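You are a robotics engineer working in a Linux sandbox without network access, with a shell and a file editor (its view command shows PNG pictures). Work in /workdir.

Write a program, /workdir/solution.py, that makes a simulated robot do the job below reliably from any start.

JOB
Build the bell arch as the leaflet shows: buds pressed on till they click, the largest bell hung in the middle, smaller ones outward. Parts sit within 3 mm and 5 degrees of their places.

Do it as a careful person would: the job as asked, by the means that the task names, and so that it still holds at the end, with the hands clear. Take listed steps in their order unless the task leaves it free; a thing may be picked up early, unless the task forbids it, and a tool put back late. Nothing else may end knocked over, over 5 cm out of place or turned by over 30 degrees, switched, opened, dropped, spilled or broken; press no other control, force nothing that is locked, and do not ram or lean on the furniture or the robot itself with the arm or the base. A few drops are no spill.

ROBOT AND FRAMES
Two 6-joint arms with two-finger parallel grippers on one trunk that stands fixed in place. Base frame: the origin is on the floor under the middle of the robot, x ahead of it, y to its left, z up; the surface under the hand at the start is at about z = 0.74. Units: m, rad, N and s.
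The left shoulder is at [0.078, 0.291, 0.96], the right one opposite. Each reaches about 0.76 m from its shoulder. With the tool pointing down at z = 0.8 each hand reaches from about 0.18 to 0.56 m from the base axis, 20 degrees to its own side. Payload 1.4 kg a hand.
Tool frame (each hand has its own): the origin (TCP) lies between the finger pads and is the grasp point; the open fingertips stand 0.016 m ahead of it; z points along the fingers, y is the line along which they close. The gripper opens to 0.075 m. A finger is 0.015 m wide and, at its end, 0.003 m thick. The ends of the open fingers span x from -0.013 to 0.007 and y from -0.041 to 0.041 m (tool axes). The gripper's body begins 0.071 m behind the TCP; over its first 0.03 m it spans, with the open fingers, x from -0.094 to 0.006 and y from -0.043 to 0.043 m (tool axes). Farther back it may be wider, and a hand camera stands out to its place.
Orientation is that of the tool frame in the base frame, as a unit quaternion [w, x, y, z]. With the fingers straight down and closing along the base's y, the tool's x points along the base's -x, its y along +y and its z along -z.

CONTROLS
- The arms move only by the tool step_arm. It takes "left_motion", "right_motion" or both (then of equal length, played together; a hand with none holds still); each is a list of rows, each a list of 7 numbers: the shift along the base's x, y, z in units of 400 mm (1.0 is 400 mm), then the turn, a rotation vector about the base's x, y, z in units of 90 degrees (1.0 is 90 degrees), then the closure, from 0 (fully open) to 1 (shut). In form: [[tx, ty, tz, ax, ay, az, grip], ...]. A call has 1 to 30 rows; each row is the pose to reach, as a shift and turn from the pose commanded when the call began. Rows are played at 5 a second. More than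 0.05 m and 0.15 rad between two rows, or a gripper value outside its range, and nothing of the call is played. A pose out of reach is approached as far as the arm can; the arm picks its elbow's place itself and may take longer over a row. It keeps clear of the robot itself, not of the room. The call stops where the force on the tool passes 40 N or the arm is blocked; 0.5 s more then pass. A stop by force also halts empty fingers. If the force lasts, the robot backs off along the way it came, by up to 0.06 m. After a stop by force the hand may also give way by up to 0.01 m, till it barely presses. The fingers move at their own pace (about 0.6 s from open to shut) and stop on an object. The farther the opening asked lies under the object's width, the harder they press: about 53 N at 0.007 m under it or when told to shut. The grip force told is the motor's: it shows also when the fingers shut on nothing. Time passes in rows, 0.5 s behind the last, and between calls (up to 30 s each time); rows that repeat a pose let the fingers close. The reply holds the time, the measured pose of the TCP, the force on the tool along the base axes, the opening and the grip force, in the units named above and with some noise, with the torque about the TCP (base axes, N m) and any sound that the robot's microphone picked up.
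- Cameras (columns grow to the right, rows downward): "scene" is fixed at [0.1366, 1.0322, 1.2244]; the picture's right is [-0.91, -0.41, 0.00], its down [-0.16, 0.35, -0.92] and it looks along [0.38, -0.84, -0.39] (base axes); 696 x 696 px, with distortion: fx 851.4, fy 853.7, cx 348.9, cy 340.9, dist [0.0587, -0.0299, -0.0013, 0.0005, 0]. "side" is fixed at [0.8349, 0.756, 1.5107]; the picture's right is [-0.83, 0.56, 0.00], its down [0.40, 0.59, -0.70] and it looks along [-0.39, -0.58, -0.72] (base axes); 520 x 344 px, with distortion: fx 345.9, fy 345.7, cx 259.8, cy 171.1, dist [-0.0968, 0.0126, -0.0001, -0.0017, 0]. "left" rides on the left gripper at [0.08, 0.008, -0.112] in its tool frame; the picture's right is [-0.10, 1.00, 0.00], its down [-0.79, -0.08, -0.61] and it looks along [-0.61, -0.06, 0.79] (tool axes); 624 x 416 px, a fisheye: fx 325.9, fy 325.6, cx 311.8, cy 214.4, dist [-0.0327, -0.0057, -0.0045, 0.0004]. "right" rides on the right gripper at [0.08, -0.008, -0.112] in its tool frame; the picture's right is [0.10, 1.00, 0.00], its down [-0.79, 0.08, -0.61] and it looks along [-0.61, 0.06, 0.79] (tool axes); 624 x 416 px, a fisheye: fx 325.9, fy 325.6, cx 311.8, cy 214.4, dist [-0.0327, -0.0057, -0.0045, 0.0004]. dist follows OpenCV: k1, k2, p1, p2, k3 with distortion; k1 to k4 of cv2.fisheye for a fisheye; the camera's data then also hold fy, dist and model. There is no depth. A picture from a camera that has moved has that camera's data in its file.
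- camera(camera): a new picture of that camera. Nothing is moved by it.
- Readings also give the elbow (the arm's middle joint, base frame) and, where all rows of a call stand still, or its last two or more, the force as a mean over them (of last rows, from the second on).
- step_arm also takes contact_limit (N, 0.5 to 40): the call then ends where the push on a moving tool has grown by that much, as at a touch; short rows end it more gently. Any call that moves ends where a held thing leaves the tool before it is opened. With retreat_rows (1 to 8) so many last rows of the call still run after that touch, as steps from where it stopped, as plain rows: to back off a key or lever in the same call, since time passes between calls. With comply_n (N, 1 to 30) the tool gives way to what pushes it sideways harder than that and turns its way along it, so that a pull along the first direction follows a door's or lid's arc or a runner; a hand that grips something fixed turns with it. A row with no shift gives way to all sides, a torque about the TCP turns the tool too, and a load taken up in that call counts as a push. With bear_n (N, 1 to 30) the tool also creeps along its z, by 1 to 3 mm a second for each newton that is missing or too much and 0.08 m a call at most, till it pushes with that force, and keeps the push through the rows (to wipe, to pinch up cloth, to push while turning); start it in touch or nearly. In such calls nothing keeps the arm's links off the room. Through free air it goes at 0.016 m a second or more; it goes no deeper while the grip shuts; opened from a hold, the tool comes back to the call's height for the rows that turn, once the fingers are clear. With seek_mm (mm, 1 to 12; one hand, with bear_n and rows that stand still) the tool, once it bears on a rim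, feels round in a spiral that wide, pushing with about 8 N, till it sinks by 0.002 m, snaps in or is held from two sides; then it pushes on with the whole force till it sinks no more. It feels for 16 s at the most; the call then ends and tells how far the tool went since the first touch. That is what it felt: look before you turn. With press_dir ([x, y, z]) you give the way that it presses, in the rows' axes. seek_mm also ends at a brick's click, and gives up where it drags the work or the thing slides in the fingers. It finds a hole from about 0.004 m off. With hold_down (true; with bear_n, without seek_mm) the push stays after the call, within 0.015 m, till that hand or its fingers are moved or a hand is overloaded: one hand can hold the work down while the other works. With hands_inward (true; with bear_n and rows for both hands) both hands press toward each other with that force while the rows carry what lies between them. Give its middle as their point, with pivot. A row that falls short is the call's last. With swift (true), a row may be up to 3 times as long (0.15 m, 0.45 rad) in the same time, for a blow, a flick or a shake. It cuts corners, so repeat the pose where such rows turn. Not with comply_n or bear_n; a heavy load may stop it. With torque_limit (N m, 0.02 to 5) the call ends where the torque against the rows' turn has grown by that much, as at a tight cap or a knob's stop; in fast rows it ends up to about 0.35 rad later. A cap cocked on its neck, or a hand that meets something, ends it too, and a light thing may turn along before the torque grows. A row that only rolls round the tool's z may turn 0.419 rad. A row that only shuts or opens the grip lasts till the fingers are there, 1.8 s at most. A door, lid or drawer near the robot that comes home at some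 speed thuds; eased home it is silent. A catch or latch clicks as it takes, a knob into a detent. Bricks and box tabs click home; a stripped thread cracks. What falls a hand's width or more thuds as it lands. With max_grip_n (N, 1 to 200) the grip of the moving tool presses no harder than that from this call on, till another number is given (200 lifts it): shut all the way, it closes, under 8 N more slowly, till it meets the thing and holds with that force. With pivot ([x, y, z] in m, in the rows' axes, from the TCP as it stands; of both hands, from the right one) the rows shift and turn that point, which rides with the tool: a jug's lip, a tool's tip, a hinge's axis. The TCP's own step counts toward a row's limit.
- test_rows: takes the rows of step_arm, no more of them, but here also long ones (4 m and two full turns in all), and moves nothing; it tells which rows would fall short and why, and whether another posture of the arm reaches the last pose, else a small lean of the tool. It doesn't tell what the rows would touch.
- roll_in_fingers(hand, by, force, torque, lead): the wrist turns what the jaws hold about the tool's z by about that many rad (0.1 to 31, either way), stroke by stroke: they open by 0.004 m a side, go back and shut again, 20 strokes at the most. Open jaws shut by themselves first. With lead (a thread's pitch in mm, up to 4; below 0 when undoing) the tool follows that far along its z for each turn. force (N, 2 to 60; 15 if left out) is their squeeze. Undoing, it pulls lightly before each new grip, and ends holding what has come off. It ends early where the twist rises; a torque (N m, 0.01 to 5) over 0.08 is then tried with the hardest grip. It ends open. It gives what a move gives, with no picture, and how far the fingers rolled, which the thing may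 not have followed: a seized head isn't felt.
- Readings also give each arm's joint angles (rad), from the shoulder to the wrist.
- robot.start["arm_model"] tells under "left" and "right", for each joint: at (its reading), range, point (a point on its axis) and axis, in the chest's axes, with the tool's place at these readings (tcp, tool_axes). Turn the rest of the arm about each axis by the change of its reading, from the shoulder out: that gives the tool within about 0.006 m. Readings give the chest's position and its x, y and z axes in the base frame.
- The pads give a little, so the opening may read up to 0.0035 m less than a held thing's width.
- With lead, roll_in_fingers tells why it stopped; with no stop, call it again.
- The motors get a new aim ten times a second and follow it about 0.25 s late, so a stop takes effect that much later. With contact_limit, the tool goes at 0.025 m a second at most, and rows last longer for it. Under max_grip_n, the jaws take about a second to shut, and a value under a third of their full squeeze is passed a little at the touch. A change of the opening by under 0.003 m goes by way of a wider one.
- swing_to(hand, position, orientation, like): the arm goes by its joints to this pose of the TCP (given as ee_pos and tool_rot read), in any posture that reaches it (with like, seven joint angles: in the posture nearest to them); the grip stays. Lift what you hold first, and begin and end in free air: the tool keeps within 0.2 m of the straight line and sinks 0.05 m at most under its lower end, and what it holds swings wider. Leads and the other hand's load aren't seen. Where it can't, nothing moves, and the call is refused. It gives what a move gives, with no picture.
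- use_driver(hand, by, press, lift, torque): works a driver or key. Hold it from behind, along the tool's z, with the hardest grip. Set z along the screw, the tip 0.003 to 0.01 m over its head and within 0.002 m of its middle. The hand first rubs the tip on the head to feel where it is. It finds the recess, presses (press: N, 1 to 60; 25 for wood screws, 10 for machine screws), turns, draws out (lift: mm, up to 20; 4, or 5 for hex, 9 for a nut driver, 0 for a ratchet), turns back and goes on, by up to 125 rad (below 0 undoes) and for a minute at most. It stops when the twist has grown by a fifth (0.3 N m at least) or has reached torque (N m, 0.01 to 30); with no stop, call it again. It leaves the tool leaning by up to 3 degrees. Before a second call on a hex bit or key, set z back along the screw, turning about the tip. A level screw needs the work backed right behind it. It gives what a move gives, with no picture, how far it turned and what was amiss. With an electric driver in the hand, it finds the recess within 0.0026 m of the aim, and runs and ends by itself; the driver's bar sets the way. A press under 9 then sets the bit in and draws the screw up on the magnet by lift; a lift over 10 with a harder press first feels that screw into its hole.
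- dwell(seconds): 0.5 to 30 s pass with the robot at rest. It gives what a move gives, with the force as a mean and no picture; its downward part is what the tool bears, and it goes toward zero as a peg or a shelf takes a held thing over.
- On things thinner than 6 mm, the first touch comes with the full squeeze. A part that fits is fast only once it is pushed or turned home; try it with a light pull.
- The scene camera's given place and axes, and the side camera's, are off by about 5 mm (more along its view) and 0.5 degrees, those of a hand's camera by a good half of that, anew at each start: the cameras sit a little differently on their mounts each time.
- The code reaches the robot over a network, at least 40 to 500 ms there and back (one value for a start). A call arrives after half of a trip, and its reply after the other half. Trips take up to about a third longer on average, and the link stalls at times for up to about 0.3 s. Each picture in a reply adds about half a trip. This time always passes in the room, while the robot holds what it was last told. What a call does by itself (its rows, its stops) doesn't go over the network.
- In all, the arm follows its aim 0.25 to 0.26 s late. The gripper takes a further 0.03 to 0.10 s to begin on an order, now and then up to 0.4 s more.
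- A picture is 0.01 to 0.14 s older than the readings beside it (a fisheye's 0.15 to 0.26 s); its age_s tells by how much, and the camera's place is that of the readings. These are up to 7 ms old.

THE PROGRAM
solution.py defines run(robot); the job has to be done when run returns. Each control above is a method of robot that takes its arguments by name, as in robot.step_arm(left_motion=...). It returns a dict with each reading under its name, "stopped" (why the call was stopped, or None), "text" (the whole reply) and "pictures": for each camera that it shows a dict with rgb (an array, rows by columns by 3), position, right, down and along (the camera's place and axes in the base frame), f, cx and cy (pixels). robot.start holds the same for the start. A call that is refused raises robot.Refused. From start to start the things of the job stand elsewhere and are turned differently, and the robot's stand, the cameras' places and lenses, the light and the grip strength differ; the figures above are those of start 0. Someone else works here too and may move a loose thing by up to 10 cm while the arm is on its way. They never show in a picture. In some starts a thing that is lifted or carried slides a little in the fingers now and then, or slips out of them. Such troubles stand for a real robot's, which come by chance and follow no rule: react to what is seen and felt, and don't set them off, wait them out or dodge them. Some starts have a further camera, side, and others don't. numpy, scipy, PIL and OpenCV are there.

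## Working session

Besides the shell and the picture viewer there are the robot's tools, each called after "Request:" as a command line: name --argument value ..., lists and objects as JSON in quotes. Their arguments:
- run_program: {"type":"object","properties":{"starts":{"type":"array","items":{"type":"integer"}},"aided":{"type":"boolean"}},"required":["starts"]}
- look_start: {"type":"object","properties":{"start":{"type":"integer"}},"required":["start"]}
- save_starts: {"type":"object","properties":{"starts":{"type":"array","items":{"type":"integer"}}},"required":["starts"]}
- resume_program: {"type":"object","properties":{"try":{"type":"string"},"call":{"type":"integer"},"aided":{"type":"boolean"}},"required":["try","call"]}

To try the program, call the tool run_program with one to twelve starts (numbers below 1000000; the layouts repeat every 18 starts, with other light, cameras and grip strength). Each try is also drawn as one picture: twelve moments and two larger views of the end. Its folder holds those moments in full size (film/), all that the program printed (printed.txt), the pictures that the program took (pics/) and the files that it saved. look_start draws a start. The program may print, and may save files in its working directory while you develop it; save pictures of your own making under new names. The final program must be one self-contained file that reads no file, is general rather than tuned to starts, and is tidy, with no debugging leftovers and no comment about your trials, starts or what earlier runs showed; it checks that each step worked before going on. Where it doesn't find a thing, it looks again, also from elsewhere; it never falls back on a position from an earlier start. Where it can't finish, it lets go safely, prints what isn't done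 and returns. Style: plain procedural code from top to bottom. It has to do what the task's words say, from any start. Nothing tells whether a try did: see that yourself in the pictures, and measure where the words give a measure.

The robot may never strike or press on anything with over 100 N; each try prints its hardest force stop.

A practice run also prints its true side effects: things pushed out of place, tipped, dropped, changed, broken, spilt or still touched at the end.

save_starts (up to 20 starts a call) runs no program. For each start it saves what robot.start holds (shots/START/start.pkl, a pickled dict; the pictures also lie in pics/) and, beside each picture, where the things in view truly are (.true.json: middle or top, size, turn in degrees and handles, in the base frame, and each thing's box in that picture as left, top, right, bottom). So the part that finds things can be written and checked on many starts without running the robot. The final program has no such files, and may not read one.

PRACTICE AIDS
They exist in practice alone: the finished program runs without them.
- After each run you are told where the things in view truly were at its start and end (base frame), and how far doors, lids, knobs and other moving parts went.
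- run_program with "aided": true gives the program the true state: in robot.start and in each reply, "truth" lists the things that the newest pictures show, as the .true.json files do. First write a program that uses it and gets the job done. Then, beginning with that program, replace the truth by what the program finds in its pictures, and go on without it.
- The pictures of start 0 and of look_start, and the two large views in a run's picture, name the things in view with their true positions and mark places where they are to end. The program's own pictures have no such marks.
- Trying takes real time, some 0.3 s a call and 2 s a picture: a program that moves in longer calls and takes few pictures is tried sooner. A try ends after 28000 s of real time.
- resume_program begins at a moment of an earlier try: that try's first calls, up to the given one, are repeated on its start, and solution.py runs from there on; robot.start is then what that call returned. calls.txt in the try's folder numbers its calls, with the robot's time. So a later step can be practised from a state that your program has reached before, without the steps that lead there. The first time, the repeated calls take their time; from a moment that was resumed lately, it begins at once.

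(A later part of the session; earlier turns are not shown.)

```bash
cd /workdir && cat src/10_geometry.py src/15_sizes.py src/20_shapes.py src/30_paths.py
```

```text
from itertools import combinations
from types import SimpleNamespace

import cv2
import numpy as np
from scipy.spatial.transform import Rotation

HANDS = ("left", "right")
SIDE = {"left": 1.0, "right": -1.0}
UP = np.array([0.0, 0.0, 1.0])
MM = 0.001
DEG = np.pi / 180


# ---------------------------------------------------------------- frames

def turn(axis, angle):
    """Rotation matrices about the x, y or z axis (0, 1, 2) for an array of angles."""
    angle = np.asarray(angle, float)
    i, j = (axis + 1) % 3, (axis + 2) % 3
    R = np.zeros(angle.shape + (3, 3))
    R[..., axis, axis] = 1
    R[..., i, i] = R[..., j, j] = np.cos(angle)
    R[..., j, i] = np.sin(angle)
    R[..., i, j] = -np.sin(angle)
    return R


def frame(R=np.eye(3), p=(0.0, 0.0, 0.0)):
    R, p = np.asarray(R, float), np.asarray(p, float)
    T = np.zeros(np.broadcast_shapes(R.shape[:-2], p.shape[:-1]) + (4, 4))
    T[..., :3, :3], T[..., :3, 3], T[..., 3, 3] = R, p, 1
    return T


def inverse(T):
    return np.linalg.inv(T)


def apply(T, points):
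    return np.asarray(points, float) @ T[:3, :3].T + T[:3, 3]


def shifted(T, by):
    T = T.copy()
    T[..., :3, 3] += by
    return T


def unit(v):
    v = np.asarray(v, float)
    return v / (np.linalg.norm(v, axis=-1, keepdims=True) + 1e-12)


def rotation(vector):
    return Rotation.from_rotvec(vector).as_matrix()


def rotvec(R):
    return Rotation.from_matrix(R).as_rotvec()


def wrap(angle, period=2 * np.pi):
    return (angle + period / 2) % period - period / 2


def yaw_of(T):
    return np.arctan2(T[1, 0], T[0, 0])


def flat_frame(x, y, z, yaw):
    return frame(turn(2, yaw), (x, y, z))


def blend(A, B, share):
    """Poses between A and B, for an array of shares."""
    share = np.asarray(share, float)[:, None]
    R = rotation(share * rotvec(B[:3, :3] @ A[:3, :3].T)) @ A[:3, :3]
    return frame(R, A[:3, 3] + share * (B[:3, 3] - A[:3, 3]))


# ---------------------------------------------------------------- kinematics

TOOL_DOWN = np.diag([-1.0, 1.0, -1.0])
WRIST_TO_TCP = np.array([0.044, 0.0, 0.1663])
JOINT_LOW = np.array([-2.2, -1.53, 0.3, -1.53, -1.53, -2.05])
JOINT_HIGH = np.array([2.2, 2.05, 3.0, 1.53, 1.53, 2.05])


def arm_base(hand):
    return frame(p=(0.06, 0.3 * SIDE[hand], 0.96))


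def links(base, q):
    """Shoulder, elbow, fourth joint and wrist, the axes of the fourth link, and the tool's pose."""
    q = np.asarray(q, float)
    A = base[:3, :3] @ turn(2, q[..., 0])
    shoulder = base[:3, 3] + A @ [0.02, 0, 0]
    elbow = shoulder + A @ turn(1, q[..., 1]) @ [0, 0, 0.264]
    fourth = elbow + A @ turn(1, q[..., 1] + q[..., 2] - np.pi / 2) @ [0.245, 0, 0.06]
    B = A @ turn(1, q[..., 1] + q[..., 2] + q[..., 3] - np.pi)
    wrist = fourth + B @ [0, 0, -0.074]
    R = B @ turn(0, q[..., 4]) @ turn(2, q[..., 5]) @ TOOL_DOWN
    return shoulder, elbow, fourth, wrist, B, frame(R, wrist + R @ WRIST_TO_TCP)


def tool_pose(base, q):
    return links(base, q)[-1]


def solve_joints(base, T):
    """Joint angles for an array of tool poses; NaN where the arm is too short."""
    T = inverse(base) @ T
    R = T[..., :3, :3]
    w = T[..., :3, 3] - R @ WRIST_TO_TCP
    heading = np.arctan2(w[..., 1], w[..., 0])
    M = turn(2, -heading) @ R @ TOOL_DOWN
    pitch = np.arctan2(M[..., 0, 2], M[..., 2, 2])
    out = np.hypot(w[..., 0], w[..., 1]) - 0.02 + 0.074 * np.sin(pitch)
    up = w[..., 2] + 0.074 * np.cos(pitch)
    upper, fore = 0.264, np.hypot(0.245, 0.06)
    cosine = (out ** 2 + up ** 2 - upper ** 2 - fore ** 2) / (2 * upper * fore)
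    bend = np.arccos(np.where(np.abs(cosine) <= 1, cosine, np.nan))
    lean = np.arctan2(out, up) - np.arctan2(fore * np.sin(bend), upper + fore * np.cos(bend))
    elbow = bend + np.arctan2(0.06, 0.245)
    return np.stack([heading, lean, elbow, pitch + np.pi - lean - elbow,
                     np.arcsin(np.clip(-M[..., 1, 2], -1, 1)), np.arctan2(M[..., 1, 0], M[..., 1, 1])], -1)


def joint_room(arm, q):
    """How far the tightest joint is from its end; negative where the pose is out of reach."""
    low, high = JOINT_LOW + np.maximum(arm.offsets, 0), JOINT_HIGH + np.minimum(arm.offsets, 0)
    return np.nan_to_num(np.minimum(q - low, high - q).min(-1), nan=-1.0)


def tool_axes(yaw, tilt, roll=0.0):
    """Tool axes: heading yaw, fingers tilted forward from straight down, then rolled about themselves."""
    return turn(2, yaw) @ turn(1, -np.asarray(tilt, float)) @ turn(2, roll) @ TOOL_DOWN


def gravity_torques(q):
    """Rough torques of the arm's own weight about its joints."""
    shoulder, elbow, fourth, wrist, B, T = links(frame(), q)
    side = turn(2, q[0])[:, 1]
    joints = [(shoulder, side), (elbow, side), (fourth, side), (wrist, B[:, 0])]
    masses = [(1.2, (shoulder + elbow) / 2), (1.0, (elbow + fourth) / 2), (0.45, (fourth + wrist) / 2),
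              (1.1, wrist + 0.06 * T[:3, 2])]
    torques = np.zeros(6)
    for j, (point, axis) in enumerate(joints):
        moment = sum(mass * (centre - point) for mass, centre in masses[j:])
        torques[j + 1] = 9.81 * (moment[0] * axis[1] - moment[1] * axis[0])
    return torques


# ---------------------------------------------------------------- sizes of the kit (in mm)

BELLS = {"large": (21.5, 61), "medium": (18, 55.2), "small": (15, 50), "tiny": (12, 44.9)}
BELL_SKIRT = [(1, 0), (0.912, 0.1), (0.802, 0.28), (0.72, 0.5), (0.649, 0.72), (0.508, 0.85), (0.305, 0.95)]
BELL_HEAD, BELL_NECK, RING_RADIUS, RING_WIRE = 23.6, 3.7, 9.5, 1.77
BUD_PROFILE = [(0, 0), (10.7, 0), (10.7, 12.5), (6.6, 15.2), (10.2, 21.1), (8.9, 28), (2.9, 35.4), (1, 41), (0, 41)]
POST_PROFILE = [(0, 0), (7.75, 0), (7.75, 19.3), (14.7, 19.3), (15, 29), (9.9, 33.4), (12.9, 45.5), (13.2, 55.7), (9.9, 88), (8.7, 117),
                (12.8, 122), (8.6, 127.6), (13.4, 135.7), (14, 144.4), (4.8, 144.4), (4.7, 176.4), (3.5, 178.5), (0, 178.5)]
POST_BAND = (19.4, 27.5)
PLINTH_STEP, PLINTH_TOP, SOCKET_X, SOCKET_RADIUS, SPAN = 13.4, (85.8, 375.6), 18.0, 8.1, 165.0
BAR, BORE_RADIUS, CREST_X = (21.8, 21.7), 5.2, (2.7, 10.0)
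CREST = [(0, 63.3), (10, 58.2), (20.4, 53.4), (29.5, 47.7), (40.1, 40.4), (54.5, 43.2), (63.6, 42.1), (79.8, 39.7), (89.2, 34.1),
         (95.9, 30.6), (110.5, 34.4), (128.3, 30), (133.6, 25)]
HOOK, HOOK_PITCH, HOOK_WIRE = [(-11, 13.5), (-29.5, 13.5), (-38.5, 7.8), (-48.1, 14.9)], 43.0, 1.75
SHOULDER, HUNG_RING, ENTRY = 145.1, 10.5, {"post": 19.0, "lintel": 33.7, "bud": 12.0}
STEADY_TILT = {"bud": 18, "large": 30, "medium": 28, "small": 26, "tiny": 24}
LEAFLET, RIB = (420.0, 134.0, 265.0, 193.0), (-65.5, 100.0, 30.0, 10.0, 9.0)
TABLE_TOP, FELT_TOP, STAND = 0.74, 0.758, (324.0, 960.0, 805.0, 865.0)
FELT_HALF, CUP = (154.5, 424.7), (100.3, 260.2, 40.0, 12.6, 8.1)
FINGER_OUTER = [(6.4, 0, 16), (6.4, 2.63, 16), (6.4, 7.55, -10.9), (6.4, 18.8, -38), (6.4, 25, -50), (6.4, 25, -66)]
FINGER_INNER = [(6.4, 0, 16), (-4.5, 0, 16), (-14, 0, 6), (-28.9, 0.87, -10), (-44, 1.8, -28), (-92, 2, -48), (-92, 2, -66)]


# ---------------------------------------------------------------- shapes of the parts (in mm)
# A shape lists the edges that a camera can see of it and a grid of the space that it fills.
# Long things have y along their length and x away from the viewer; turned things have z as their axis.

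WOOD, BRASS, FELT, DARK, GREY, CREASE, PAPER = range(7)
X_AXIS, Y_AXIS = np.eye(3)[:2]


def along(points, step=1.0):
    """Points spaced along a polyline, with its direction at each."""
    points = np.asarray(points, float)
    spots, ways = [], []
    for a, b in zip(points[:-1], points[1:]):
        count = max(int(round(np.linalg.norm(b - a) / step)), 1)
        spots.append(a + (np.arange(count)[:, None] + 0.5) / count * (b - a))
        ways.append(np.tile(unit(b - a), (count, 1)))
    return np.vstack(spots), np.vstack(ways)


def edge(spots, ways, face_a, face_b, stuff, inner=CREASE, outward=None):
    """An edge between two faces. stuff lies inside it where it is an outline, inner where both faces show."""
    outward = np.add(face_a, face_b) if outward is None else outward
    columns = [np.broadcast_to(c, (len(spots), np.shape(c)[-1])) for c in (spots, ways, face_a, face_b, outward, [stuff, inner])]
    return {"edges": np.hstack(columns)}


def circle(radius, count):
    angle = np.arange(count) * 2 * np.pi / count
    out = np.c_[np.cos(angle), np.sin(angle), np.zeros(count)]
    return radius * out, out, np.cross(UP, out)


def lathe(profile, stuff):
    """A turned body from its (radius, height) corners."""
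    profile = np.array(profile, float)
    spots, ways = along(profile, 0.8)
    normals = unit(np.diff(profile, axis=0)[:, ::-1] * [1, -1])
    pieces = [{"cones": np.c_[spots, ways[:, 1], -ways[:, 0], np.full(len(spots), stuff)],
               "fills": [lambda p, grow: (np.hypot(p[..., 0], p[..., 1]) < np.interp(p[..., 2], *profile[1:-1, ::-1].T) + grow)
                         & (np.abs(p[..., 2] - profile[[0, -1], 1].mean()) < np.ptp(profile[:, 1]) / 2 + grow)]}]
    for (radius, height), a, b in zip(profile[1:-1], normals[:-1], normals[1:]):
        if a[0] * b[1] - a[1] * b[0] > 0:
            ring, out, way = circle(radius, int(7 * radius) + 6)
            pieces.append(edge(ring + height * UP, way, a[0] * out + a[1] * UP, b[0] * out + b[1] * UP, stuff,
                               CREASE if a @ b < 0.5 and stuff == WOOD else -1))
    return pieces


def wire(points, radius):
    spots, ways = along(points, 0.8)
    return [{"wires": np.c_[spots, ways, np.full(len(spots), radius)],
             "balls": np.c_[spots, np.full(len(spots), radius)]}]


def slab(front, back, top, bottom):
    """A wooden slab between two values of x, with a flat underside and an upper outline of (y, z) corners."""
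    top = np.array(top, float)
    corners = np.vstack([[top[0, 0], bottom], top, [top[-1, 0], bottom], [top[0, 0], bottom]])
    normals = np.c_[np.zeros(len(corners) - 1), unit(np.diff(corners, axis=0)[:, ::-1] * [-1, 1])]
    pieces = [{"fills": [lambda p, grow: (np.abs(p[..., 0] - (front + back) / 2) < (back - front) / 2 + grow)
                         & (np.abs(p[..., 1] - top[[0, -1], 0].mean()) < np.ptp(top[:, 0]) / 2 + grow)
                         & (p[..., 2] > bottom - 0.6) & (p[..., 2] < np.interp(p[..., 1], *top.T) + grow)]}]
    for k, normal in enumerate(normals):
        for x, face in ((front, -X_AXIS), (back, X_AXIS)):
            pieces.append(edge(*along([(x, *corners[k]), (x, *corners[k + 1])], 1.5), face, normal, WOOD))
        if normal @ normals[k - 1] < 0.3:
            pieces.append(edge(*along([(front, *corners[k]), (back, *corners[k])]), normal, normals[k - 1], WOOD))
    return pieces


def block(x, y, length_x, length_y, bottom, top):
    return slab(x - length_x / 2, x + length_x / 2, [(y - length_y / 2, top), (y + length_y / 2, top)], bottom)


def hole(centre, radius):
    ring, out, way = circle(radius, 48)
    return [edge(ring + centre, way, UP, UP, DARK, DARK, out)]


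def build(pieces, grid=True):
    shape = {}
    for key, width, lengths in (("edges", 17, [0, 1, 2]), ("cones", 5, [0, 1]), ("wires", 7, [0, 1, 2, 6])):
        shape[key] = np.vstack([np.zeros((0, width))] + [piece[key] for piece in pieces if key in piece])
        shape[key][:, lengths] *= MM
    if grid:
        spots = np.vstack([shape["edges"][:, :3], shape["wires"][:, :3]]) / MM
        low, high = np.floor(spots.min(0)) - 4, np.ceil(spots.max(0)) + 4
        cell = float(np.ceil((np.prod(high - low) / 3e6) ** 0.5))
        cells = np.stack(np.meshgrid(*[np.arange(a, b + 1, cell, dtype=np.float32) for a, b in zip(low, high)], indexing="ij"), -1)
        filled = np.zeros(cells.shape[:3], np.uint8)
        for level, grow in ((1, 1.5), (2, -0.9 * cell)):
            for piece in pieces:
                for fill in piece.get("fills", []):
                    filled[fill(cells, grow)] = level
                for ball in piece.get("balls", []):
                    near = tuple(slice(max(c - 4, 0), c + 5) for c in np.round((ball[:3] - low) / cell).astype(int))
                    filled[near][np.linalg.norm(cells[near] - ball[:3], axis=-1) < ball[3] + grow] = level
        shape.update(grid=filled, low=low * MM, high=high * MM, cell=cell * MM)
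        core = cells[filled == 2]
        shape["core"] = core[np.random.default_rng(0).integers(len(core), size=60)] * MM if len(core) else None
        shape["area"] = (len(core) * cell ** 3) ** (2 / 3)
    spots = np.vstack([shape["edges"][:, :3], shape["wires"][:, :3]]
                      + [circle(radius, 8)[0] + height * UP for radius, height in shape["cones"][::8, :2]])
    spacing = 0.006 + 0.03 * np.ptp(spots, axis=0).max()
    shape["spots"], shape["skin"] = spots, spots[np.unique(spots // spacing, axis=0, return_index=True)[1]]
    return shape


def bell_pieces(radius, height):
    body = height - BELL_HEAD
    skirt = [(radius * r, body * z) for r, z in BELL_SKIRT]
    ring = circle(RING_RADIUS, 36)[0][:, [2, 0, 1]] + (height - RING_RADIUS - RING_WIRE) * UP
    return (lathe([(0, 0)] + skirt + [(BELL_NECK, body), (BELL_NECK, body + 3.5), (0, body + 3.5)], BRASS)
            + wire(np.vstack([ring, ring[:1]]), RING_WIRE))


def post_pieces():
    pieces = lathe(POST_PROFILE, WOOD)
    for height, outward in ((POST_BAND[0], -UP), (POST_BAND[1], UP)):
        ring, out, way = circle(POST_PROFILE[3][0], 80)
        pieces.append(edge(ring + height * UP, way, out, out, BRASS, BRASS, outward))
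    return pieces


def plinth_pieces():
    return (block(0, 0, 99.7, 389.4, 0, PLINTH_STEP) + block(0, 0, *PLINTH_TOP, PLINTH_STEP, 35)
            + [piece for side in (-1, 1) for piece in hole((SOCKET_X, side * SPAN, 35), SOCKET_RADIUS)])


def lintel_pieces():
    crest = [(-y, z) for y, z in CREST[::-1]] + CREST[1:]
    pieces = block(0, 0, BAR[0], 370, 0, BAR[1]) + slab(*CREST_X, crest, BAR[1])
    for side in (-1, 1):
        pieces += hole((0, side * SPAN, BAR[1]), BORE_RADIUS)
    for k in range(-3, 4):
        pieces += wire([(x, k * HOOK_PITCH, z) for x, z in HOOK], HOOK_WIRE)
    return pieces


def board_pieces():
    x, y = FELT_HALF
    corners = np.array([(-x, -y, 0), (x, -y, 0), (x, y, 0), (-x, y, 0), (-x, -y, 0)])
    spots, ways = along(corners, 2.0)
    pieces = [edge(spots, ways, UP, UP, FELT, FELT, np.cross(ways, UP))]
    for side in (-1, 1):
        pieces += block(CUP[0], side * CUP[1], CUP[2], CUP[2], 0, CUP[3]) + hole((CUP[0], side * CUP[1], CUP[3]), CUP[4])
    return pieces


def leaflet_pieces():
    """The card that leans back from its front edge, which lies along y."""
    half, run, height = LEAFLET[0] / 2, LEAFLET[1], LEAFLET[2]
    spots, ways = along([(run, half, height), (0, half, 0), (0, -half, 0), (run, -half, height)], 4.0)
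    face = unit((-height, 0, run))
    return [edge(spots, ways, face, face, PAPER, PAPER, np.cross(ways, face)),
            {"fills": [lambda p, grow: (p[..., 0] > p[..., 2] * run / height + 2) & (np.abs(p[..., 1]) < half + grow)]}]


def finger_pieces(side):
    """One finger, its inner face at y = 0."""
    pieces = []
    for points, outward in ((FINGER_OUTER, (0.3, 1, 0.6)), (FINGER_INNER, (0, -1, 0.3))):
        corners, outward = np.array(points) * [1, side, 1], np.array(outward) * [1, side, 1]
        pieces += [edge(*along(corners[:-2]), X_AXIS, -X_AXIS, GREY, GREY, outward), edge(*along(corners[-3:]), UP, UP, -1, -1)]
    heights, thick = np.array(FINGER_OUTER)[:0:-1, [2, 1]].T
    depths, back = np.array(FINGER_INNER)[:0:-1, [2, 0]].T
    pieces.append({"fills": [lambda p, grow: (side * p[..., 1] > -grow) & (side * p[..., 1] < np.interp(p[..., 2], heights, thick) + grow)
                             & (p[..., 0] < 6.4 + grow) & (p[..., 0] > np.interp(p[..., 2], depths, back) - grow) & (p[..., 2] < 16 + grow)]})
    return pieces


def make_shapes():
    shapes = {kind: build(bell_pieces(*size)) for kind, size in BELLS.items()}
    shapes.update(post=build(post_pieces()), bud=build(lathe(BUD_PROFILE, BRASS)), plinth=build(plinth_pieces()),
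                  lintel=build(lintel_pieces()), board=build(board_pieces()), leaflet=build(leaflet_pieces()),
                  finger_a=build(finger_pieces(1)), finger_b=build(finger_pieces(-1)), stand=build(block(0, 0, *STAND)))
    return shapes


# ---------------------------------------------------------------- clearance and paths

def finger_balls():
    rows = [(13, (-2, 4), 3), (6, (-8, 3), 3.5), (-2, (-14, -5, 3), 4), (-15, (-27, -14, 0), 6),
            (-30, (-45, -30, -15, -2), 9), (-50, (-84, -65, -45, -25, -6), 12)]
    return np.array([(x, r, z, r) for z, xs, r in rows for x in xs]) * MM


FINGER_BALLS = finger_balls()
HAND_BALLS = np.array([(x, y, -82, 18) for x in (-79, -45, -10) for y in (-27, 0, 27)]
                      + [(-44, 0, z, 33) for z in (-110, -140, -170, -200)]
                      + [(x, 0, -120, 9) for x in (0, 15, 30, 45, 60)] + [(88, 0, -120, 21)]) * MM


def arm_balls(arm, q, opening, load=None):
    """Balls (x, y, z, radius) that cover the arm, for an array of postures. load: balls in the tool frame."""
    shoulder, elbow, fourth, wrist, B, T = links(arm.base, q)
    local = np.vstack([FINGER_BALLS, FINGER_BALLS * [1, -1, 1, 1], HAND_BALLS] + ([] if load is None else [load]))
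    spread = np.sign(local[:, 1]) * (np.arange(len(local)) < 2 * len(FINGER_BALLS)) * np.reshape(opening, (-1, 1)) / 2
    centres = [local[:, :3] @ T[:, :3, :3].transpose(0, 2, 1) + T[:, None, :3, 3] + spread[..., None] * T[:, None, :3, 1]]
    radii = [local[:, 3]]
    for a, b, shares, radius in ((shoulder, elbow, (0.6, 0.8, 1.0), 0.045), (elbow, fourth, (0.25, 0.5, 0.75, 1.0), 0.04),
                                 (wrist, wrist + B[:, :, 0], (0.07,), 0.043)):
        centres.append(a[:, None] + np.array(shares)[:, None] * (b - a)[:, None])
        radii.append(np.full(len(shares), radius))
    return np.concatenate(centres, 1), np.concatenate(radii)


def solid(T, centre, half, radius=0.0):
    """A box (three half sizes) or an upright cylinder (radius, half height), grown by radius and given in the frame T."""
    return T[:3, :3], apply(T, centre), np.asarray(half, float), radius


def gaps(centres, radii, solids, horizon=0.03):
    """The least distance, up to horizon, between any ball and any solid, for each posture."""
    least, radii = np.full(len(centres), horizon), np.broadcast_to(radii, centres.shape[1]).astype(np.float32)
    points = np.ascontiguousarray(centres.T, np.float32)
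    low, high = (points.min(2, initial=9) - radii - horizon).T, (points.max(2, initial=-9) + radii + horizon).T
    for R, centre, half, radius in solids:
        reach = np.abs(R) @ half[[0, -2, -1]] + radius
        near = np.all((centre + reach > low) & (centre - reach < high), 1)
        if near.any():
            x, y, z = np.abs(np.tensordot(np.float32(R.T), points[:, near] - np.float32(centre)[:, None, None], 1))
            out = np.array([x, y, z] if len(half) == 3 else [np.sqrt(x * x + y * y), z]) - np.float32(half)[:, None, None]
            distance = np.sqrt((np.maximum(out, 0) ** 2).sum(0)) + np.minimum(out.max(0), 0)
            least = np.minimum(least, (distance - radii[near, None]).min(0) - radius)
    return least


def fixed_solids(hand):
    """The robot's own stand and mast, and the foot of this arm."""
    base = frame()
    return [solid(base, (0, 0, 0.835), (0.162, 0.48, 0.03)),
            solid(base, (-0.07, 0, 1.2), (0, 0, 0.4), 0.05),
            solid(arm_base(hand), (0, 0, -0.04), (0, 0, 0.04), 0.05)]


def joint_line(a, b, step=0.03):
    count = int(np.ceil(np.abs((b - a) * [1.5, 1.5, 1.3, 0.9, 0.8, 0.5]).max() / step)) + 1
    return np.linspace(a, b, max(count, 2))


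def plan_path(arm, start, goal, solids, opening, load=None, margin=0.025):
    """Corner postures of a clear way from start to goal, or None. Near its ends it may pass as close as they lie."""
    ends = np.array([start, goal])
    end_room = np.minimum(gaps(*arm_balls(arm, ends, opening, load), solids) - 0.002, margin)
    end_tcp = tool_pose(arm.base, ends)[:, :3, 3]

    def free(a, b):
        q = joint_line(a, b)
        away = np.linalg.norm(tool_pose(arm.base, q)[:, None, :3, 3] - end_tcp, axis=-1)
        need = np.minimum((end_room + 0.25 * away).min(1), margin)
        return np.all(gaps(*arm_balls(arm, q, opening, load), solids) >= need)

    def raised(q):
        T = tool_pose(arm.base, q)
        inward = unit((arm.base - T)[:3, 3] * [1, 1, 0])
        shifts = [h * UP + back * inward for h in (0.06, 0.12, 0.2) for back in (0.0, 0.07)]
        options = solve_joints(arm.base, np.array([shifted(T, s) for s in shifts]))
        return [q] + [o for o in options if joint_room(arm, o) > 0 and free(q, o)]

    if free(start, goal):
        return [start, goal]
    pairs = sorted(((a, b) for bs in [raised(goal)] for a in raised(start) for b in bs),
                   key=lambda ab: np.abs(ab[0] - start).sum() + np.abs(ab[0] - ab[1]).sum() + np.abs(ab[1] - goal).sum())
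    for a, b in pairs:
        if free(a, b):
            return [start, a, b, goal]
    rng = np.random.default_rng(0)
    trees = [[[start]] + [[start, a] for a, _ in pairs[-1:]], [[goal]] + [[goal, b] for _, b in pairs[-1:]]]
    low, high = [-1.4, -0.7, 0.7, 0.0, -0.9, -1.9], [1.4, 0.9, 2.1, 1.5, 0.9, 1.9]
    for attempt in range(500):
        grow, other = trees[attempt % 2], trees[1 - attempt % 2]
        aim = rng.uniform(low, high)
        branch = min(grow, key=lambda way: np.linalg.norm(way[-1] - aim))
        aim = branch[-1] + (aim - branch[-1]) * rng.uniform(0.1, 0.6)
        if not free(branch[-1], aim):
            continue
        grow.append(branch + [aim])
        meet = min(other, key=lambda way: np.linalg.norm(way[-1] - aim))
        if free(aim, meet[-1]):
            way = (grow[-1] + meet[::-1])[::1 - 2 * (attempt % 2)]
            short = [0]
            while short[-1] < len(way) - 1:
                short.append(next(k for k in range(len(way) - 1, short[-1], -1)
                                  if k == short[-1] + 1 or free(way[short[-1]], way[k])))
            return [way[k] for k in short]
    return None


def timed(arm, corners, speed=1.0):
    """One posture for each row along the corners, slower at every corner."""
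    rows = []
    for a, b in zip(corners[:-1], corners[1:]):
        if np.abs(b - a).max() < 1e-6:
            continue
        q = joint_line(a, b)
        T = tool_pose(arm.base, q)
        shift = np.linalg.norm(np.diff(T[:, :3, 3], axis=0), axis=1)
        swing = np.linalg.norm(rotvec(T[1:, :3, :3] @ T[:-1, :3, :3].transpose(0, 2, 1)), axis=1)
        length = np.r_[0, np.cumsum(np.maximum(np.maximum(shift / 0.042, swing / 0.135), np.abs(q[1] - q[0]).max() / 0.16))]
        steps = np.r_[0.5, np.ones(max(int(np.ceil(length[-1] / speed - 1)), 0)), 0.5]
        share = np.interp(np.cumsum(steps) / steps.sum() * length[-1], length, np.linspace(0, 1, len(q)))
        rows += list(a + share[:, None] * (b - a)) + [b]
    return rows
```

```bash
cd /workdir && cat src/40_fit.py src/50_arm.py
```

```text
# ---------------------------------------------------------------- pictures and fitting shapes to them

def project(lens, points):
    """Pixels of points given in a camera's own frame."""
    x, y, z = np.moveaxis(points, -1, 0)
    k = lens["dist"]
    if lens["model"] == "fisheye":
        radius = np.hypot(x, y) + 1e-12
        angle = np.minimum(np.arctan2(radius, z), 1.4)
        scale = angle * np.polyval([k[3], k[2], k[1], k[0], 1], angle ** 2) / radius
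        u, v = scale * x, scale * y
    else:
        z = np.maximum(z, np.hypot(x, y) + 1e-9)
        x, y = x / z, y / z
        square = x * x + y * y
        scale = np.polyval([k[4], k[1], k[0], 1], square)
        u = x * scale + 2 * k[2] * x * y + k[3] * (square + 2 * x * x)
        v = y * scale + k[2] * (square + 2 * y * y) + 2 * k[3] * x * y
    return np.stack([lens["f"] * u + lens["cx"], lens["fy"] * v + lens["cy"]], -1)


def pixel_ray(lens, pixel):
    """The direction, in a fisheye camera's frame, that a pixel looks along."""
    K = np.array([[lens["f"], 0, lens["cx"]], [0, lens["fy"], lens["cy"]], [0, 0, 1]])
    return unit(np.r_[cv2.fisheye.undistortPoints(np.array([[pixel]], float), K, np.array(lens["dist"][:4], float)).ravel(), 1])


def camera_pose(picture):
    u, _, v = np.linalg.svd(np.array([picture["right"], picture["down"], picture["along"]]).T)
    return frame(u @ v, picture["position"])


def sigmoid(x):
    return 0.5 + 0.5 * np.tanh(x / 2)


def make_view(picture, cast=(1.0, 1.0, 1.0)):
    """A picture with maps of how much each pixel looks like brass, felt and wood."""
    rgb = picture["rgb"].astype(np.float32) / np.float32(cast)
    logs = np.log(cv2.GaussianBlur(rgb, (0, 0), 0.9) + 4)
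    red, yellow = logs[..., 0] - logs[..., 1], logs[..., 1] - logs[..., 2]
    brass = sigmoid((yellow - 1.1 * red - 0.16) / 0.05) * sigmoid((yellow - 0.2) / 0.05)
    felt = sigmoid((-0.02 - red - yellow) / 0.04)
    wood = sigmoid((red - 0.07) / 0.03) * (1 - brass)
    rosewood = wood * sigmoid((0.8 * red - yellow) / 0.04)
    rows, columns = np.indices(red.shape)
    usable = np.zeros(red.shape, bool)
    usable[3:-3, 3:-3] = True
    if picture["model"] == "fisheye":
        usable &= (np.hypot(columns - picture["cx"], rows - picture["cy"]) < 0.97 * picture["f"]) & (rows < picture["cy"] + 0.28 * picture["f"])
    return {"lens": {key: picture[key] for key in ("f", "fy", "cx", "cy", "dist", "model")}, "T": camera_pose(picture),
            "rgb": cv2.GaussianBlur(rgb, (0, 0), 0.5), "stuff": np.dstack([wood, brass, felt]), "rosewood": rosewood, "usable": usable}


def pick(image, pixels):
    u, v = np.moveaxis(np.round(pixels).astype(int), -1, 0)
    return image[np.clip(v, 0, image.shape[0] - 1), np.clip(u, 0, image.shape[1] - 1)]


def in_picture(view, pixels):
    return pick(view["usable"], pixels)


def pixels_of(view, points):
    return project(view["lens"], apply(inverse(view["T"]), points))


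def sample(image, pixels):
    pixels = pixels.astype(np.float32)
    return cv2.remap(image, pixels[..., 0], pixels[..., 1], cv2.INTER_LINEAR, borderMode=cv2.BORDER_REPLICATE)


def outline(shape, eye):
    """Edge points of a shape as seen from eye, their outward normals and what lies inside them."""
    edges = shape["edges"]
    ray = edges[:, :3] - eye
    front_a, front_b = (ray * edges[:, 6:9]).sum(1) < 0, (ray * edges[:, 9:12]).sum(1) < 0
    stuff = np.where(front_a != front_b, edges[:, 15], np.where(front_a, edges[:, 16], -1))
    edges, ray = edges[stuff >= 0], ray[stuff >= 0]
    normal = unit(np.cross(edges[:, 3:6], ray))
    parts = [(edges[:, :3], normal * np.sign((normal * edges[:, 12:15]).sum(1, keepdims=True) + 1e-12), stuff[stuff >= 0])]
    radius, height, out, up, stuff = shape["cones"].T
    cosine = (out * radius + up * (height - eye[2])) / (out * np.hypot(eye[0], eye[1]) + 1e-12)
    seen = np.abs(cosine) < 1
    wires = shape["wires"]
    across = np.cross(wires[:, 3:6], unit(wires[:, :3] - eye))
    broad = np.linalg.norm(across, axis=1) > 0.35
    for side in (-1, 1):
        angle = np.arctan2(eye[1], eye[0]) + side * np.arccos(cosine[seen])
        way = np.c_[np.cos(angle), np.sin(angle)]
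        parts.append((np.c_[way * radius[seen, None], height[seen]], np.c_[way * out[seen, None], up[seen]], stuff[seen]))
        normal = side * unit(across[broad])
        parts.append((wires[broad, :3] + normal * wires[broad, 6:], normal, np.full(len(normal), BRASS)))
    points, normals, stuff = (np.concatenate(column) for column in zip(*parts))
    return points, normals, stuff.astype(int)


def hidden(points, shape, T, level):
    """Which points (camera frame) lie behind a shape at T: behind its core for level 2, or near it for level 1."""
    back = inverse(T)
    start = apply(back, points)
    length = np.linalg.norm(points, axis=1)
    way = (back[:3, 3] - start) / length[:, None] + 1e-9
    a, b = (shape["low"] - start) / way, (shape["high"] - start) / way
    enter, leave = np.maximum(np.minimum(a, b).max(1), 0.003 if level == 1 else 0.0015), np.minimum(np.maximum(a, b).min(1), length)
    result = leave > enter
    if result.any():
        steps = enter[result, None] + (leave - enter)[result, None] * np.linspace(0, 1, 40) ** 1.3
        cells = np.round((start[result, None] + steps[..., None] * way[result, None] - shape["low"]) / shape["cell"]).astype(int)
        result[result] = shape["grid"][tuple(np.moveaxis(np.clip(cells, 0, np.array(shape["grid"].shape) - 1), -1, 0))].max(1) >= level
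    return result


def visible_outline(view, shape, T, screens, spacing=3.0):
    """Evenly spaced outline points of a shape at T (camera frame) that the picture shows."""
    points, normals, stuff = outline(shape, inverse(T)[:3, 3])
    points, normals = apply(T, points), normals @ T[:3, :3].T
    pixels = project(view["lens"], points)
    keep = np.flatnonzero(in_picture(view, pixels) & (points[:, 2] > 0.02))
    if "grid" in shape:
        keep = keep[~hidden(points[keep], shape, T, 2)]
    cell = np.c_[pixels[keep] // spacing, normals[keep, :2] > 0] @ [1, 1e3, 1e6, 2e6]
    keep = keep[np.sort(np.unique(cell, return_index=True)[1])]
    for other, place in screens:
        keep = keep[~hidden(points[keep], other, place, 1)]
    return points[keep], normals[keep], stuff[keep], pixels[keep]


def measure(view, shape, T, screens, reach, spacing=3.0):
    """Search the picture across each outline point, up to reach pixels, for edges of the right kind."""
    points, normals, stuff, pixels = visible_outline(view, shape, T, screens, spacing)
    if len(points) < 4:
        return None
    way = unit(project(view["lens"], points + 1e-5 * np.cross(normals, unit(points))) - pixels)
    across = way[:, ::-1] * [1, -1]
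    gain = ((project(view["lens"], points + 1e-5 * normals) - pixels) * across).sum(1, keepdims=True) / 1e-5
    across, gain = across * np.sign(gain), np.abs(gain)
    steps = np.arange(-int(reach) - 3, int(reach) + 4)
    line = pixels[:, None] + steps[:, None] * across[:, None]
    rgb = sum(sample(view["rgb"], line + shift * way[:, None]) for shift in (-1.2, 0, 1.2)) / 3
    change = rgb[:, 3:-1] - rgb[:, 1:-3]
    mean = cv2.blur(rgb, (7, 1))[:, 2:-2] + 10
    level = np.linalg.norm(mean, axis=-1)
    light = (change * mean).sum(-1) / level ** 2
    hue = np.linalg.norm(change - light[..., None] * mean, axis=-1) / level
    contrast = np.hypot(light, 2.5 * hue)
    kinds = sample(view["stuff"], line)
    inside, outside = np.maximum(kinds[:, :-4], kinds[:, 1:-3]), kinds[:, 4:]
    mirroring = 0.7 * (1 - kinds[:, :-4, FELT]) * outside[..., FELT]
    gates = [inside[..., WOOD] * (1 - 0.3 * outside[..., WOOD]), np.maximum(inside[..., BRASS] * (1 - 0.8 * outside[..., BRASS]), mirroring),
             inside[..., FELT] * (1 - outside[..., FELT]), light > 0,
             (1 - kinds[:, :-4, BRASS]) * np.where(light > 0, 1, 0.5), 0.6 * inside[..., WOOD] * outside[..., WOOD],
             (1 - inside[..., WOOD]) * outside[..., WOOD] * (light < 0)]
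    gate = np.stack(gates)[stuff, np.arange(len(stuff))]
    before, here, after = ((contrast * level)[:, k:k + len(steps) - 6] for k in range(3))
    strength = (here >= before) * (here > after) * (contrast ** 2 / (contrast ** 2 + 0.12 ** 2) * (0.1 + 0.9 * gate))[:, 1:-1]
    strength *= in_picture(view, line[:, 3:-3])
    offset = steps[3:-3] + 0.5 * (before - after) / np.minimum(before - 2 * here + after, -1e-6)
    best = np.argsort(-strength, axis=1)[:, :5]
    return {"offset": np.take_along_axis(offset, best, 1), "strength": np.take_along_axis(strength, best, 1), "stuff": stuff,
            "slope": gain * np.c_[normals, np.cross(points, normals)], "pixels": pixels, "across": across, "points": points}


def support(found, shift, width):
    """How well the edges that were found agree with the outline shifted by so many pixels."""
    return found["strength"] * np.exp(-0.5 * np.minimum(((found["offset"] - shift[..., None]) / width) ** 2, 60))


def fit(targets, place, spread, start=None, reaches=(10, 4, 2), guesses=0, spacing=3.0):
    """Find the numbers x for which the shapes, at place(x) in their cameras' frames, lie on the pictures' edges.

    targets lists (view, shape, screens), and spread says how far from zero each number is expected to lie.
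    Returns x, the share of the outline that was matched, the number of outline points and x's uncertainty.
    """
    spread = np.asarray(spread, float)
    x = np.zeros(len(spread)) if start is None else np.array(start, float)
    result = {"x": x, "match": 0.0, "count": 0, "doubt": spread}
    for stage, reach in enumerate(reaches):
        poses = np.array(place(x))
        moves = np.array([place(x + step) for step in np.diag(spread * 1e-3)]) @ inverse(poses)
        twists = np.concatenate([moves[..., :3, 3], moves[..., [2, 0, 1], [1, 2, 0]]], -1) * 1e3
        seen = [(k, measure(view, shape, poses[k], screens, reach, spacing)) for k, (view, shape, screens) in enumerate(targets)]
        seen = [(k, m) for k, m in seen if m is not None]
        if not seen:
            return dict(result, match=0.0, count=0)
        slope = np.vstack([m["slope"] @ twists[:, k].T for k, m in seen])
        found = {key: np.concatenate([m[key] for _, m in seen]) for key in ("offset", "strength", "stuff")}
        here, step, width = x / spread, np.zeros(len(x)), max(reach / 2.5, 0.8)
        if guesses and stage == 0:
            trials = np.random.default_rng(0).normal(size=(guesses, len(x)))
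            trials *= np.minimum(1, 0.6 * reach / np.sqrt(((trials @ slope.T) ** 2).mean(1) + 1e-9))[:, None]
            trials[0] = 0
            width = max(reach / 5, 1.0)
            merit = np.log(0.1 + support(found, trials @ slope.T, width).sum(-1)).sum(1) - 0.5 * ((here + trials) ** 2).sum(1)
            step = trials[np.argmax(merit)]
        for width in np.geomspace(width, max(reach / 6, 0.7), 8):
            weights = support(found, slope @ step, width)
            total = weights.sum(1)
            trust = total / (total + 0.15) / (0.5 + 0.5 * width ** 2)
            aim = (weights * found["offset"]).sum(1) / (total + 1e-30)
            stiffness = slope.T @ (trust[:, None] * slope) + np.eye(len(x))
            step = np.linalg.solve(stiffness, slope.T @ (trust * aim) - here)
        x = x + step * spread
        matched = support(found, slope @ step, 1.0).max(1)[found["stuff"] != CREASE]
        result = {"x": x, "match": float(matched.mean()) if len(matched) else 0.0, "count": len(matched),
                  "doubt": spread * np.sqrt(np.diag(np.linalg.inv(stiffness)))}
    return result


def nudged(T, x, pivot=(0.0, 0.0, 0.0)):
    """T shifted by x[:3] and turned by x[3:6] about its own point pivot, along the axes that T is given in."""
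    R, centre = rotation(x[3:6]), apply(T, pivot)
    return frame(R @ T[:3, :3], centre + x[:3] + R @ (T[:3, 3] - centre))


# ---------------------------------------------------------------- driving an arm
# A joint rests short of its command by its friction, and its link lies off its reading by an offset,
# by a sag under the arm's weight and by the play of its gear. The readings are true near the ready posture.
# Shoulder and elbow stick and then jump, so fine corrections are left to the other joints.

FRICTION, DROOP = np.array([0.33, 1.2, 1.0, 0.8, 0.7, 0.7]) * DEG, np.array([0, -0.1, -0.15, -0.2, 0, 0]) * DEG
SCATTER, RESTING_LAG = np.array([0.12, 0.35, 0.3, 0.12, 0.08, 0.15]) * DEG, FRICTION * [2, 0.75, 0.75, 2, 2, 2]
GEAR_PLAY = np.array([0.15, 0.03, 0.05, 0.06, 0.08, 0.08]) * DEG
USUAL_OFFSETS, USUAL_SAG = np.array([0, 0.21, -0.1, -0.87, 0, 0]) * DEG, np.array([0, 0.03, 0.24, 0.25, 0.8, 0]) * DEG
READY = solve_joints(frame(), frame(TOOL_DOWN, (0.24, 0, 0.02)))
ERROR_SPREAD = np.r_[np.array([0.4, 0.25, 0.5, 3, 1.2, 2.2]) * DEG, 1.3 * MM, 1.0 * MM, 0.6 * MM, 0.3 * DEG, 1.0 * DEG]
FULL_OPENING, TCP = 0.075, np.zeros(3)


def slopes(base, q, point=TCP):
    """How a point of the tool shifts and how the tool turns with each joint."""
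    now, near = tool_pose(base, q), tool_pose(base, q + 1e-4 * np.eye(6))
    return np.c_[near[:, :3, :3] @ point + near[:, :3, 3] - apply(now, point), rotvec(near[:, :3, :3] @ now[:3, :3].T)].T / 1e-4


def misfit(T, aim, point=TCP):
    return np.r_[apply(aim, point) - apply(T, point), rotvec(aim[:3, :3] @ T[:3, :3].T)]


def read_joints(reply, hand):
    """The joint angles, whose own readings are coarse, refined by the reading of the tool's pose."""
    q, s = reply[hand + "_joint angles"], SIDE[hand]
    q = np.array([-s * q[0], q[1], q[3], q[4], s * (q[5] - np.pi / 2), s * q[6]])
    T = frame(Rotation.from_quat(np.roll(reply[hand + "_tool_rot"], -1)).as_matrix(), reply[hand + "_ee_pos"])
    weights = np.repeat([12.0, 1.0], 3)
    slope = weights[:, None] * slopes(arm_base(hand), q)
    return q + np.linalg.solve(slope.T @ slope + np.eye(6), slope.T @ (weights * misfit(tool_pose(arm_base(hand), q), T)))


def with_errors(arm, errors):
    """A copy of the arm with these joint offsets, shift of the base and extra sag of the wrist."""
    shift = (tool_pose(frame(), READY) - tool_pose(frame(), READY + errors[:6]))[:3, 3] + errors[6:9] + 0.0052 * UP
    base = frame(turn(1, -1.0 * DEG), arm_base(arm.hand)[:3, 3] + shift)
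    return SimpleNamespace(**dict(vars(arm), base=base, offsets=USUAL_OFFSETS + errors[:6], sag=USUAL_SAG + np.r_[0, 0, 0, errors[9:], 0]))


def new_arm(reply, hand):
    read, picture = read_joints(reply, hand), reply["pictures"][hand]
    grey = picture["rgb"][360:400, 260:360].mean((0, 1))
    mount = inverse(tool_pose(arm_base(hand), read)) @ camera_pose(picture)
    arm = SimpleNamespace(hand=hand, cast=grey / grey.mean(), mount=mount, read=read, command=read, side=np.zeros(6),
                          asked=FULL_OPENING, opening=reply[hand + "_gripper_width"], force=np.zeros(3), heard="", held=None)
    return with_errors(arm, np.zeros(len(ERROR_SPREAD)))


def link_angles(arm, read, side):
    return read + arm.offsets + arm.sag * gravity_torques(read) - GEAR_PLAY * side


def posture(arm):
    return link_angles(arm, arm.read, arm.side)


def pose(arm):
    return tool_pose(arm.base, posture(arm))


def play_side(side, change):
    return np.clip(side + change / GEAR_PLAY, -1, 1)


def commands(arm, postures, touching):
    """The joint commands under which the links pass through these postures, none too far from the one before."""
    start, side, lag = posture(arm), arm.side, arm.command - arm.read - DROOP
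    aims, before, lead = [arm.command], start, np.clip(lag, -RESTING_LAG, RESTING_LAG)
    for q in postures:
        way = np.sign(q - before) * (np.abs(q - before) > 0.02 * DEG)
        kept = (way * lag > 0.5 * FRICTION) * (1.0 if touching else np.exp(-np.abs(q - start) / (1.5 * DEG)))
        side, lead = np.where(way, way, side), np.where(way, kept * lag + (1 - kept) * way * FRICTION, lead)
        read, before = q, np.where(way, q, before)
        for _ in range(3):
            read = read + q - link_angles(arm, read, side)
        step = misfit(*tool_pose(frame(), [aims[-1], read + DROOP + lead]))
        count = int(max(np.linalg.norm(step[:3]) / 0.046, np.linalg.norm(step[3:]) / 0.142)) + 1
        aims += list(np.linspace(aims[-1], read + DROOP + lead, count + 1)[1:])
    return np.array(aims[1:])


def motion_rows(arm, aims):
    start, T = tool_pose(frame(), arm.command), tool_pose(frame(), aims)
    return np.c_[(T[:, :3, 3] - start[:3, 3]) / 0.4, rotvec(T[:, :3, :3] @ start[:3, :3].T) / (np.pi / 2),
                 np.full(len(T), np.clip(1 - arm.asked / FULL_OPENING, 0, 1))].tolist()


def take_readings(arm, reply, aims, whole, touching):
    """Follow the joints' friction and play through the commands that were played."""
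    read = read_joints(reply, arm.hand)
    if not whole:
        aims = aims[:np.argmin(np.abs(aims - read).max(1))]
    guess, run = arm.read, np.zeros(6)
    for aim in aims - DROOP:
        change = np.clip(guess, aim - FRICTION, aim + FRICTION) - guess
        guess, run = guess + change, np.where(change * run < 0, 0, run) + change
        arm.side = play_side(arm.side, change)
    travelled = np.abs(run) > 2.5 * DEG
    arm.side = np.where(travelled, arm.side, play_side(arm.side, read - guess))
    lag = aims[-1] - read - DROOP if whole else np.zeros(6)
    if whole and not touching:
        lag = np.clip(lag + 0.2 * travelled * (np.sign(run) * FRICTION - lag), -2.5 * FRICTION, 2.5 * FRICTION)
    arm.read, arm.command, arm.opening = read, read + DROOP + lag, reply[arm.hand + "_gripper_width"]
    arm.force, arm.heard = np.array(reply[arm.hand + "_ft_force"]), arm.heard + " " + reply.get("heard", "")


def play(job, arm, postures, touching=False, **options):
    """Take the arm through these postures, one a row. False if it was stopped. When touching, it keeps up its push."""
    aims = commands(arm, postures, touching)
    for first in range(0, len(aims), 30):
        try:
            reply = job.robot.step_arm(**{arm.hand + "_motion": motion_rows(arm, aims[first:first + 30])}, **options)
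        except job.robot.Refused:
            return False
        whole = not reply["stopped"] and not any(" hand " in key for key in reply)
        take_readings(arm, reply, aims[first:first + 30], whole, touching or first + 30 < len(aims))
        if not whole:
            return False
    return True


def set_fingers(job, arm, opening, **options):
    """Open or shut the fingers and wait till they are still."""
    arm.asked = opening
    for _ in range(4):
        before = arm.opening
        play(job, arm, [posture(arm)] * 2, **options)
        if min(abs(arm.opening - before), abs(arm.opening - opening)) < 0.001:
            return


def glide(job, arm, T, step=0.008, touching=False):
    """Take the tool to T in a straight line."""
    miss = misfit(pose(arm), T)
    count = int(max(np.linalg.norm(miss[:3]), 0.2 * np.linalg.norm(miss[3:])) / step) + 1
    rows = [q for q in solve_joints(arm.base, blend(pose(arm), T, np.r_[1:count + 1, count] / count)) if joint_room(arm, q) > -0.02]
    return play(job, arm, rows or [posture(arm)], touching)


def settle(job, arm, T, tolerance, points=(TCP,), hover=None):
    """Bring some points of the tool to where they lie in T, stirring as few joints as will do.

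    With hover, they are to stay about so far above, on the arc that the shoulder alone will lower them along.
    """
    for tolerance in tolerance * np.linspace(1, 2.5, 9 if tolerance < 0.001 else 4):
        q, miss, slope = posture(arm), [], []
        for point in points:
            weights, moves = np.diag([1, 1, 1, 0.03, 0.03, 0.03]), slopes(arm.base, q, point)
            if hover:
                weights[:3, 2] = np.r_[-moves[:2, 1] / moves[2, 1], 0.1]
            miss.append(weights @ misfit(pose(arm), T, point) + 0.1 * (hover or 0) * np.eye(6)[2])
            slope.append(weights @ moves)
        if all(np.linalg.norm(part[:3]) < tolerance and np.linalg.norm(part[3:]) < max(tolerance, 0.0007) for part in miss):
            return
        miss, slope = np.concatenate(miss), np.vstack(slope)
        best, change = np.linalg.norm(miss), None
        for joints in (list(some) for count in range(1, 7) for some in combinations(range(6), count)):
            steps = np.linalg.solve(slope[:, joints].T @ slope[:, joints] + 1e-5 * np.eye(len(joints)), slope[:, joints].T @ miss)
            left = np.linalg.norm(np.r_[miss - slope[:, joints] @ steps, 0.6 * (np.linalg.norm(slope, axis=0) * SCATTER)[joints]])
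            if left < best:
                best, change = left, np.eye(6)[:, joints] @ steps
        if change is None or not play(job, arm, timed(arm, [q, q + change], 0.5)):
            return


def height_over(arm, T, points):
    """How far the highest of some points of the tool is above where it lies in T."""
    return (apply(pose(arm), points) - apply(T, points))[:, 2].max()


def sink(job, arm, point, by):
    """Lower a point of the tool by the shoulder alone."""
    q = posture(arm)
    change = -np.eye(6)[1] * by / slopes(arm.base, q, point)[2, 1]
    return play(job, arm, q + np.array([0.3, 0.55, 0.8, 1, 1])[:, None] * change, touching=True)
```

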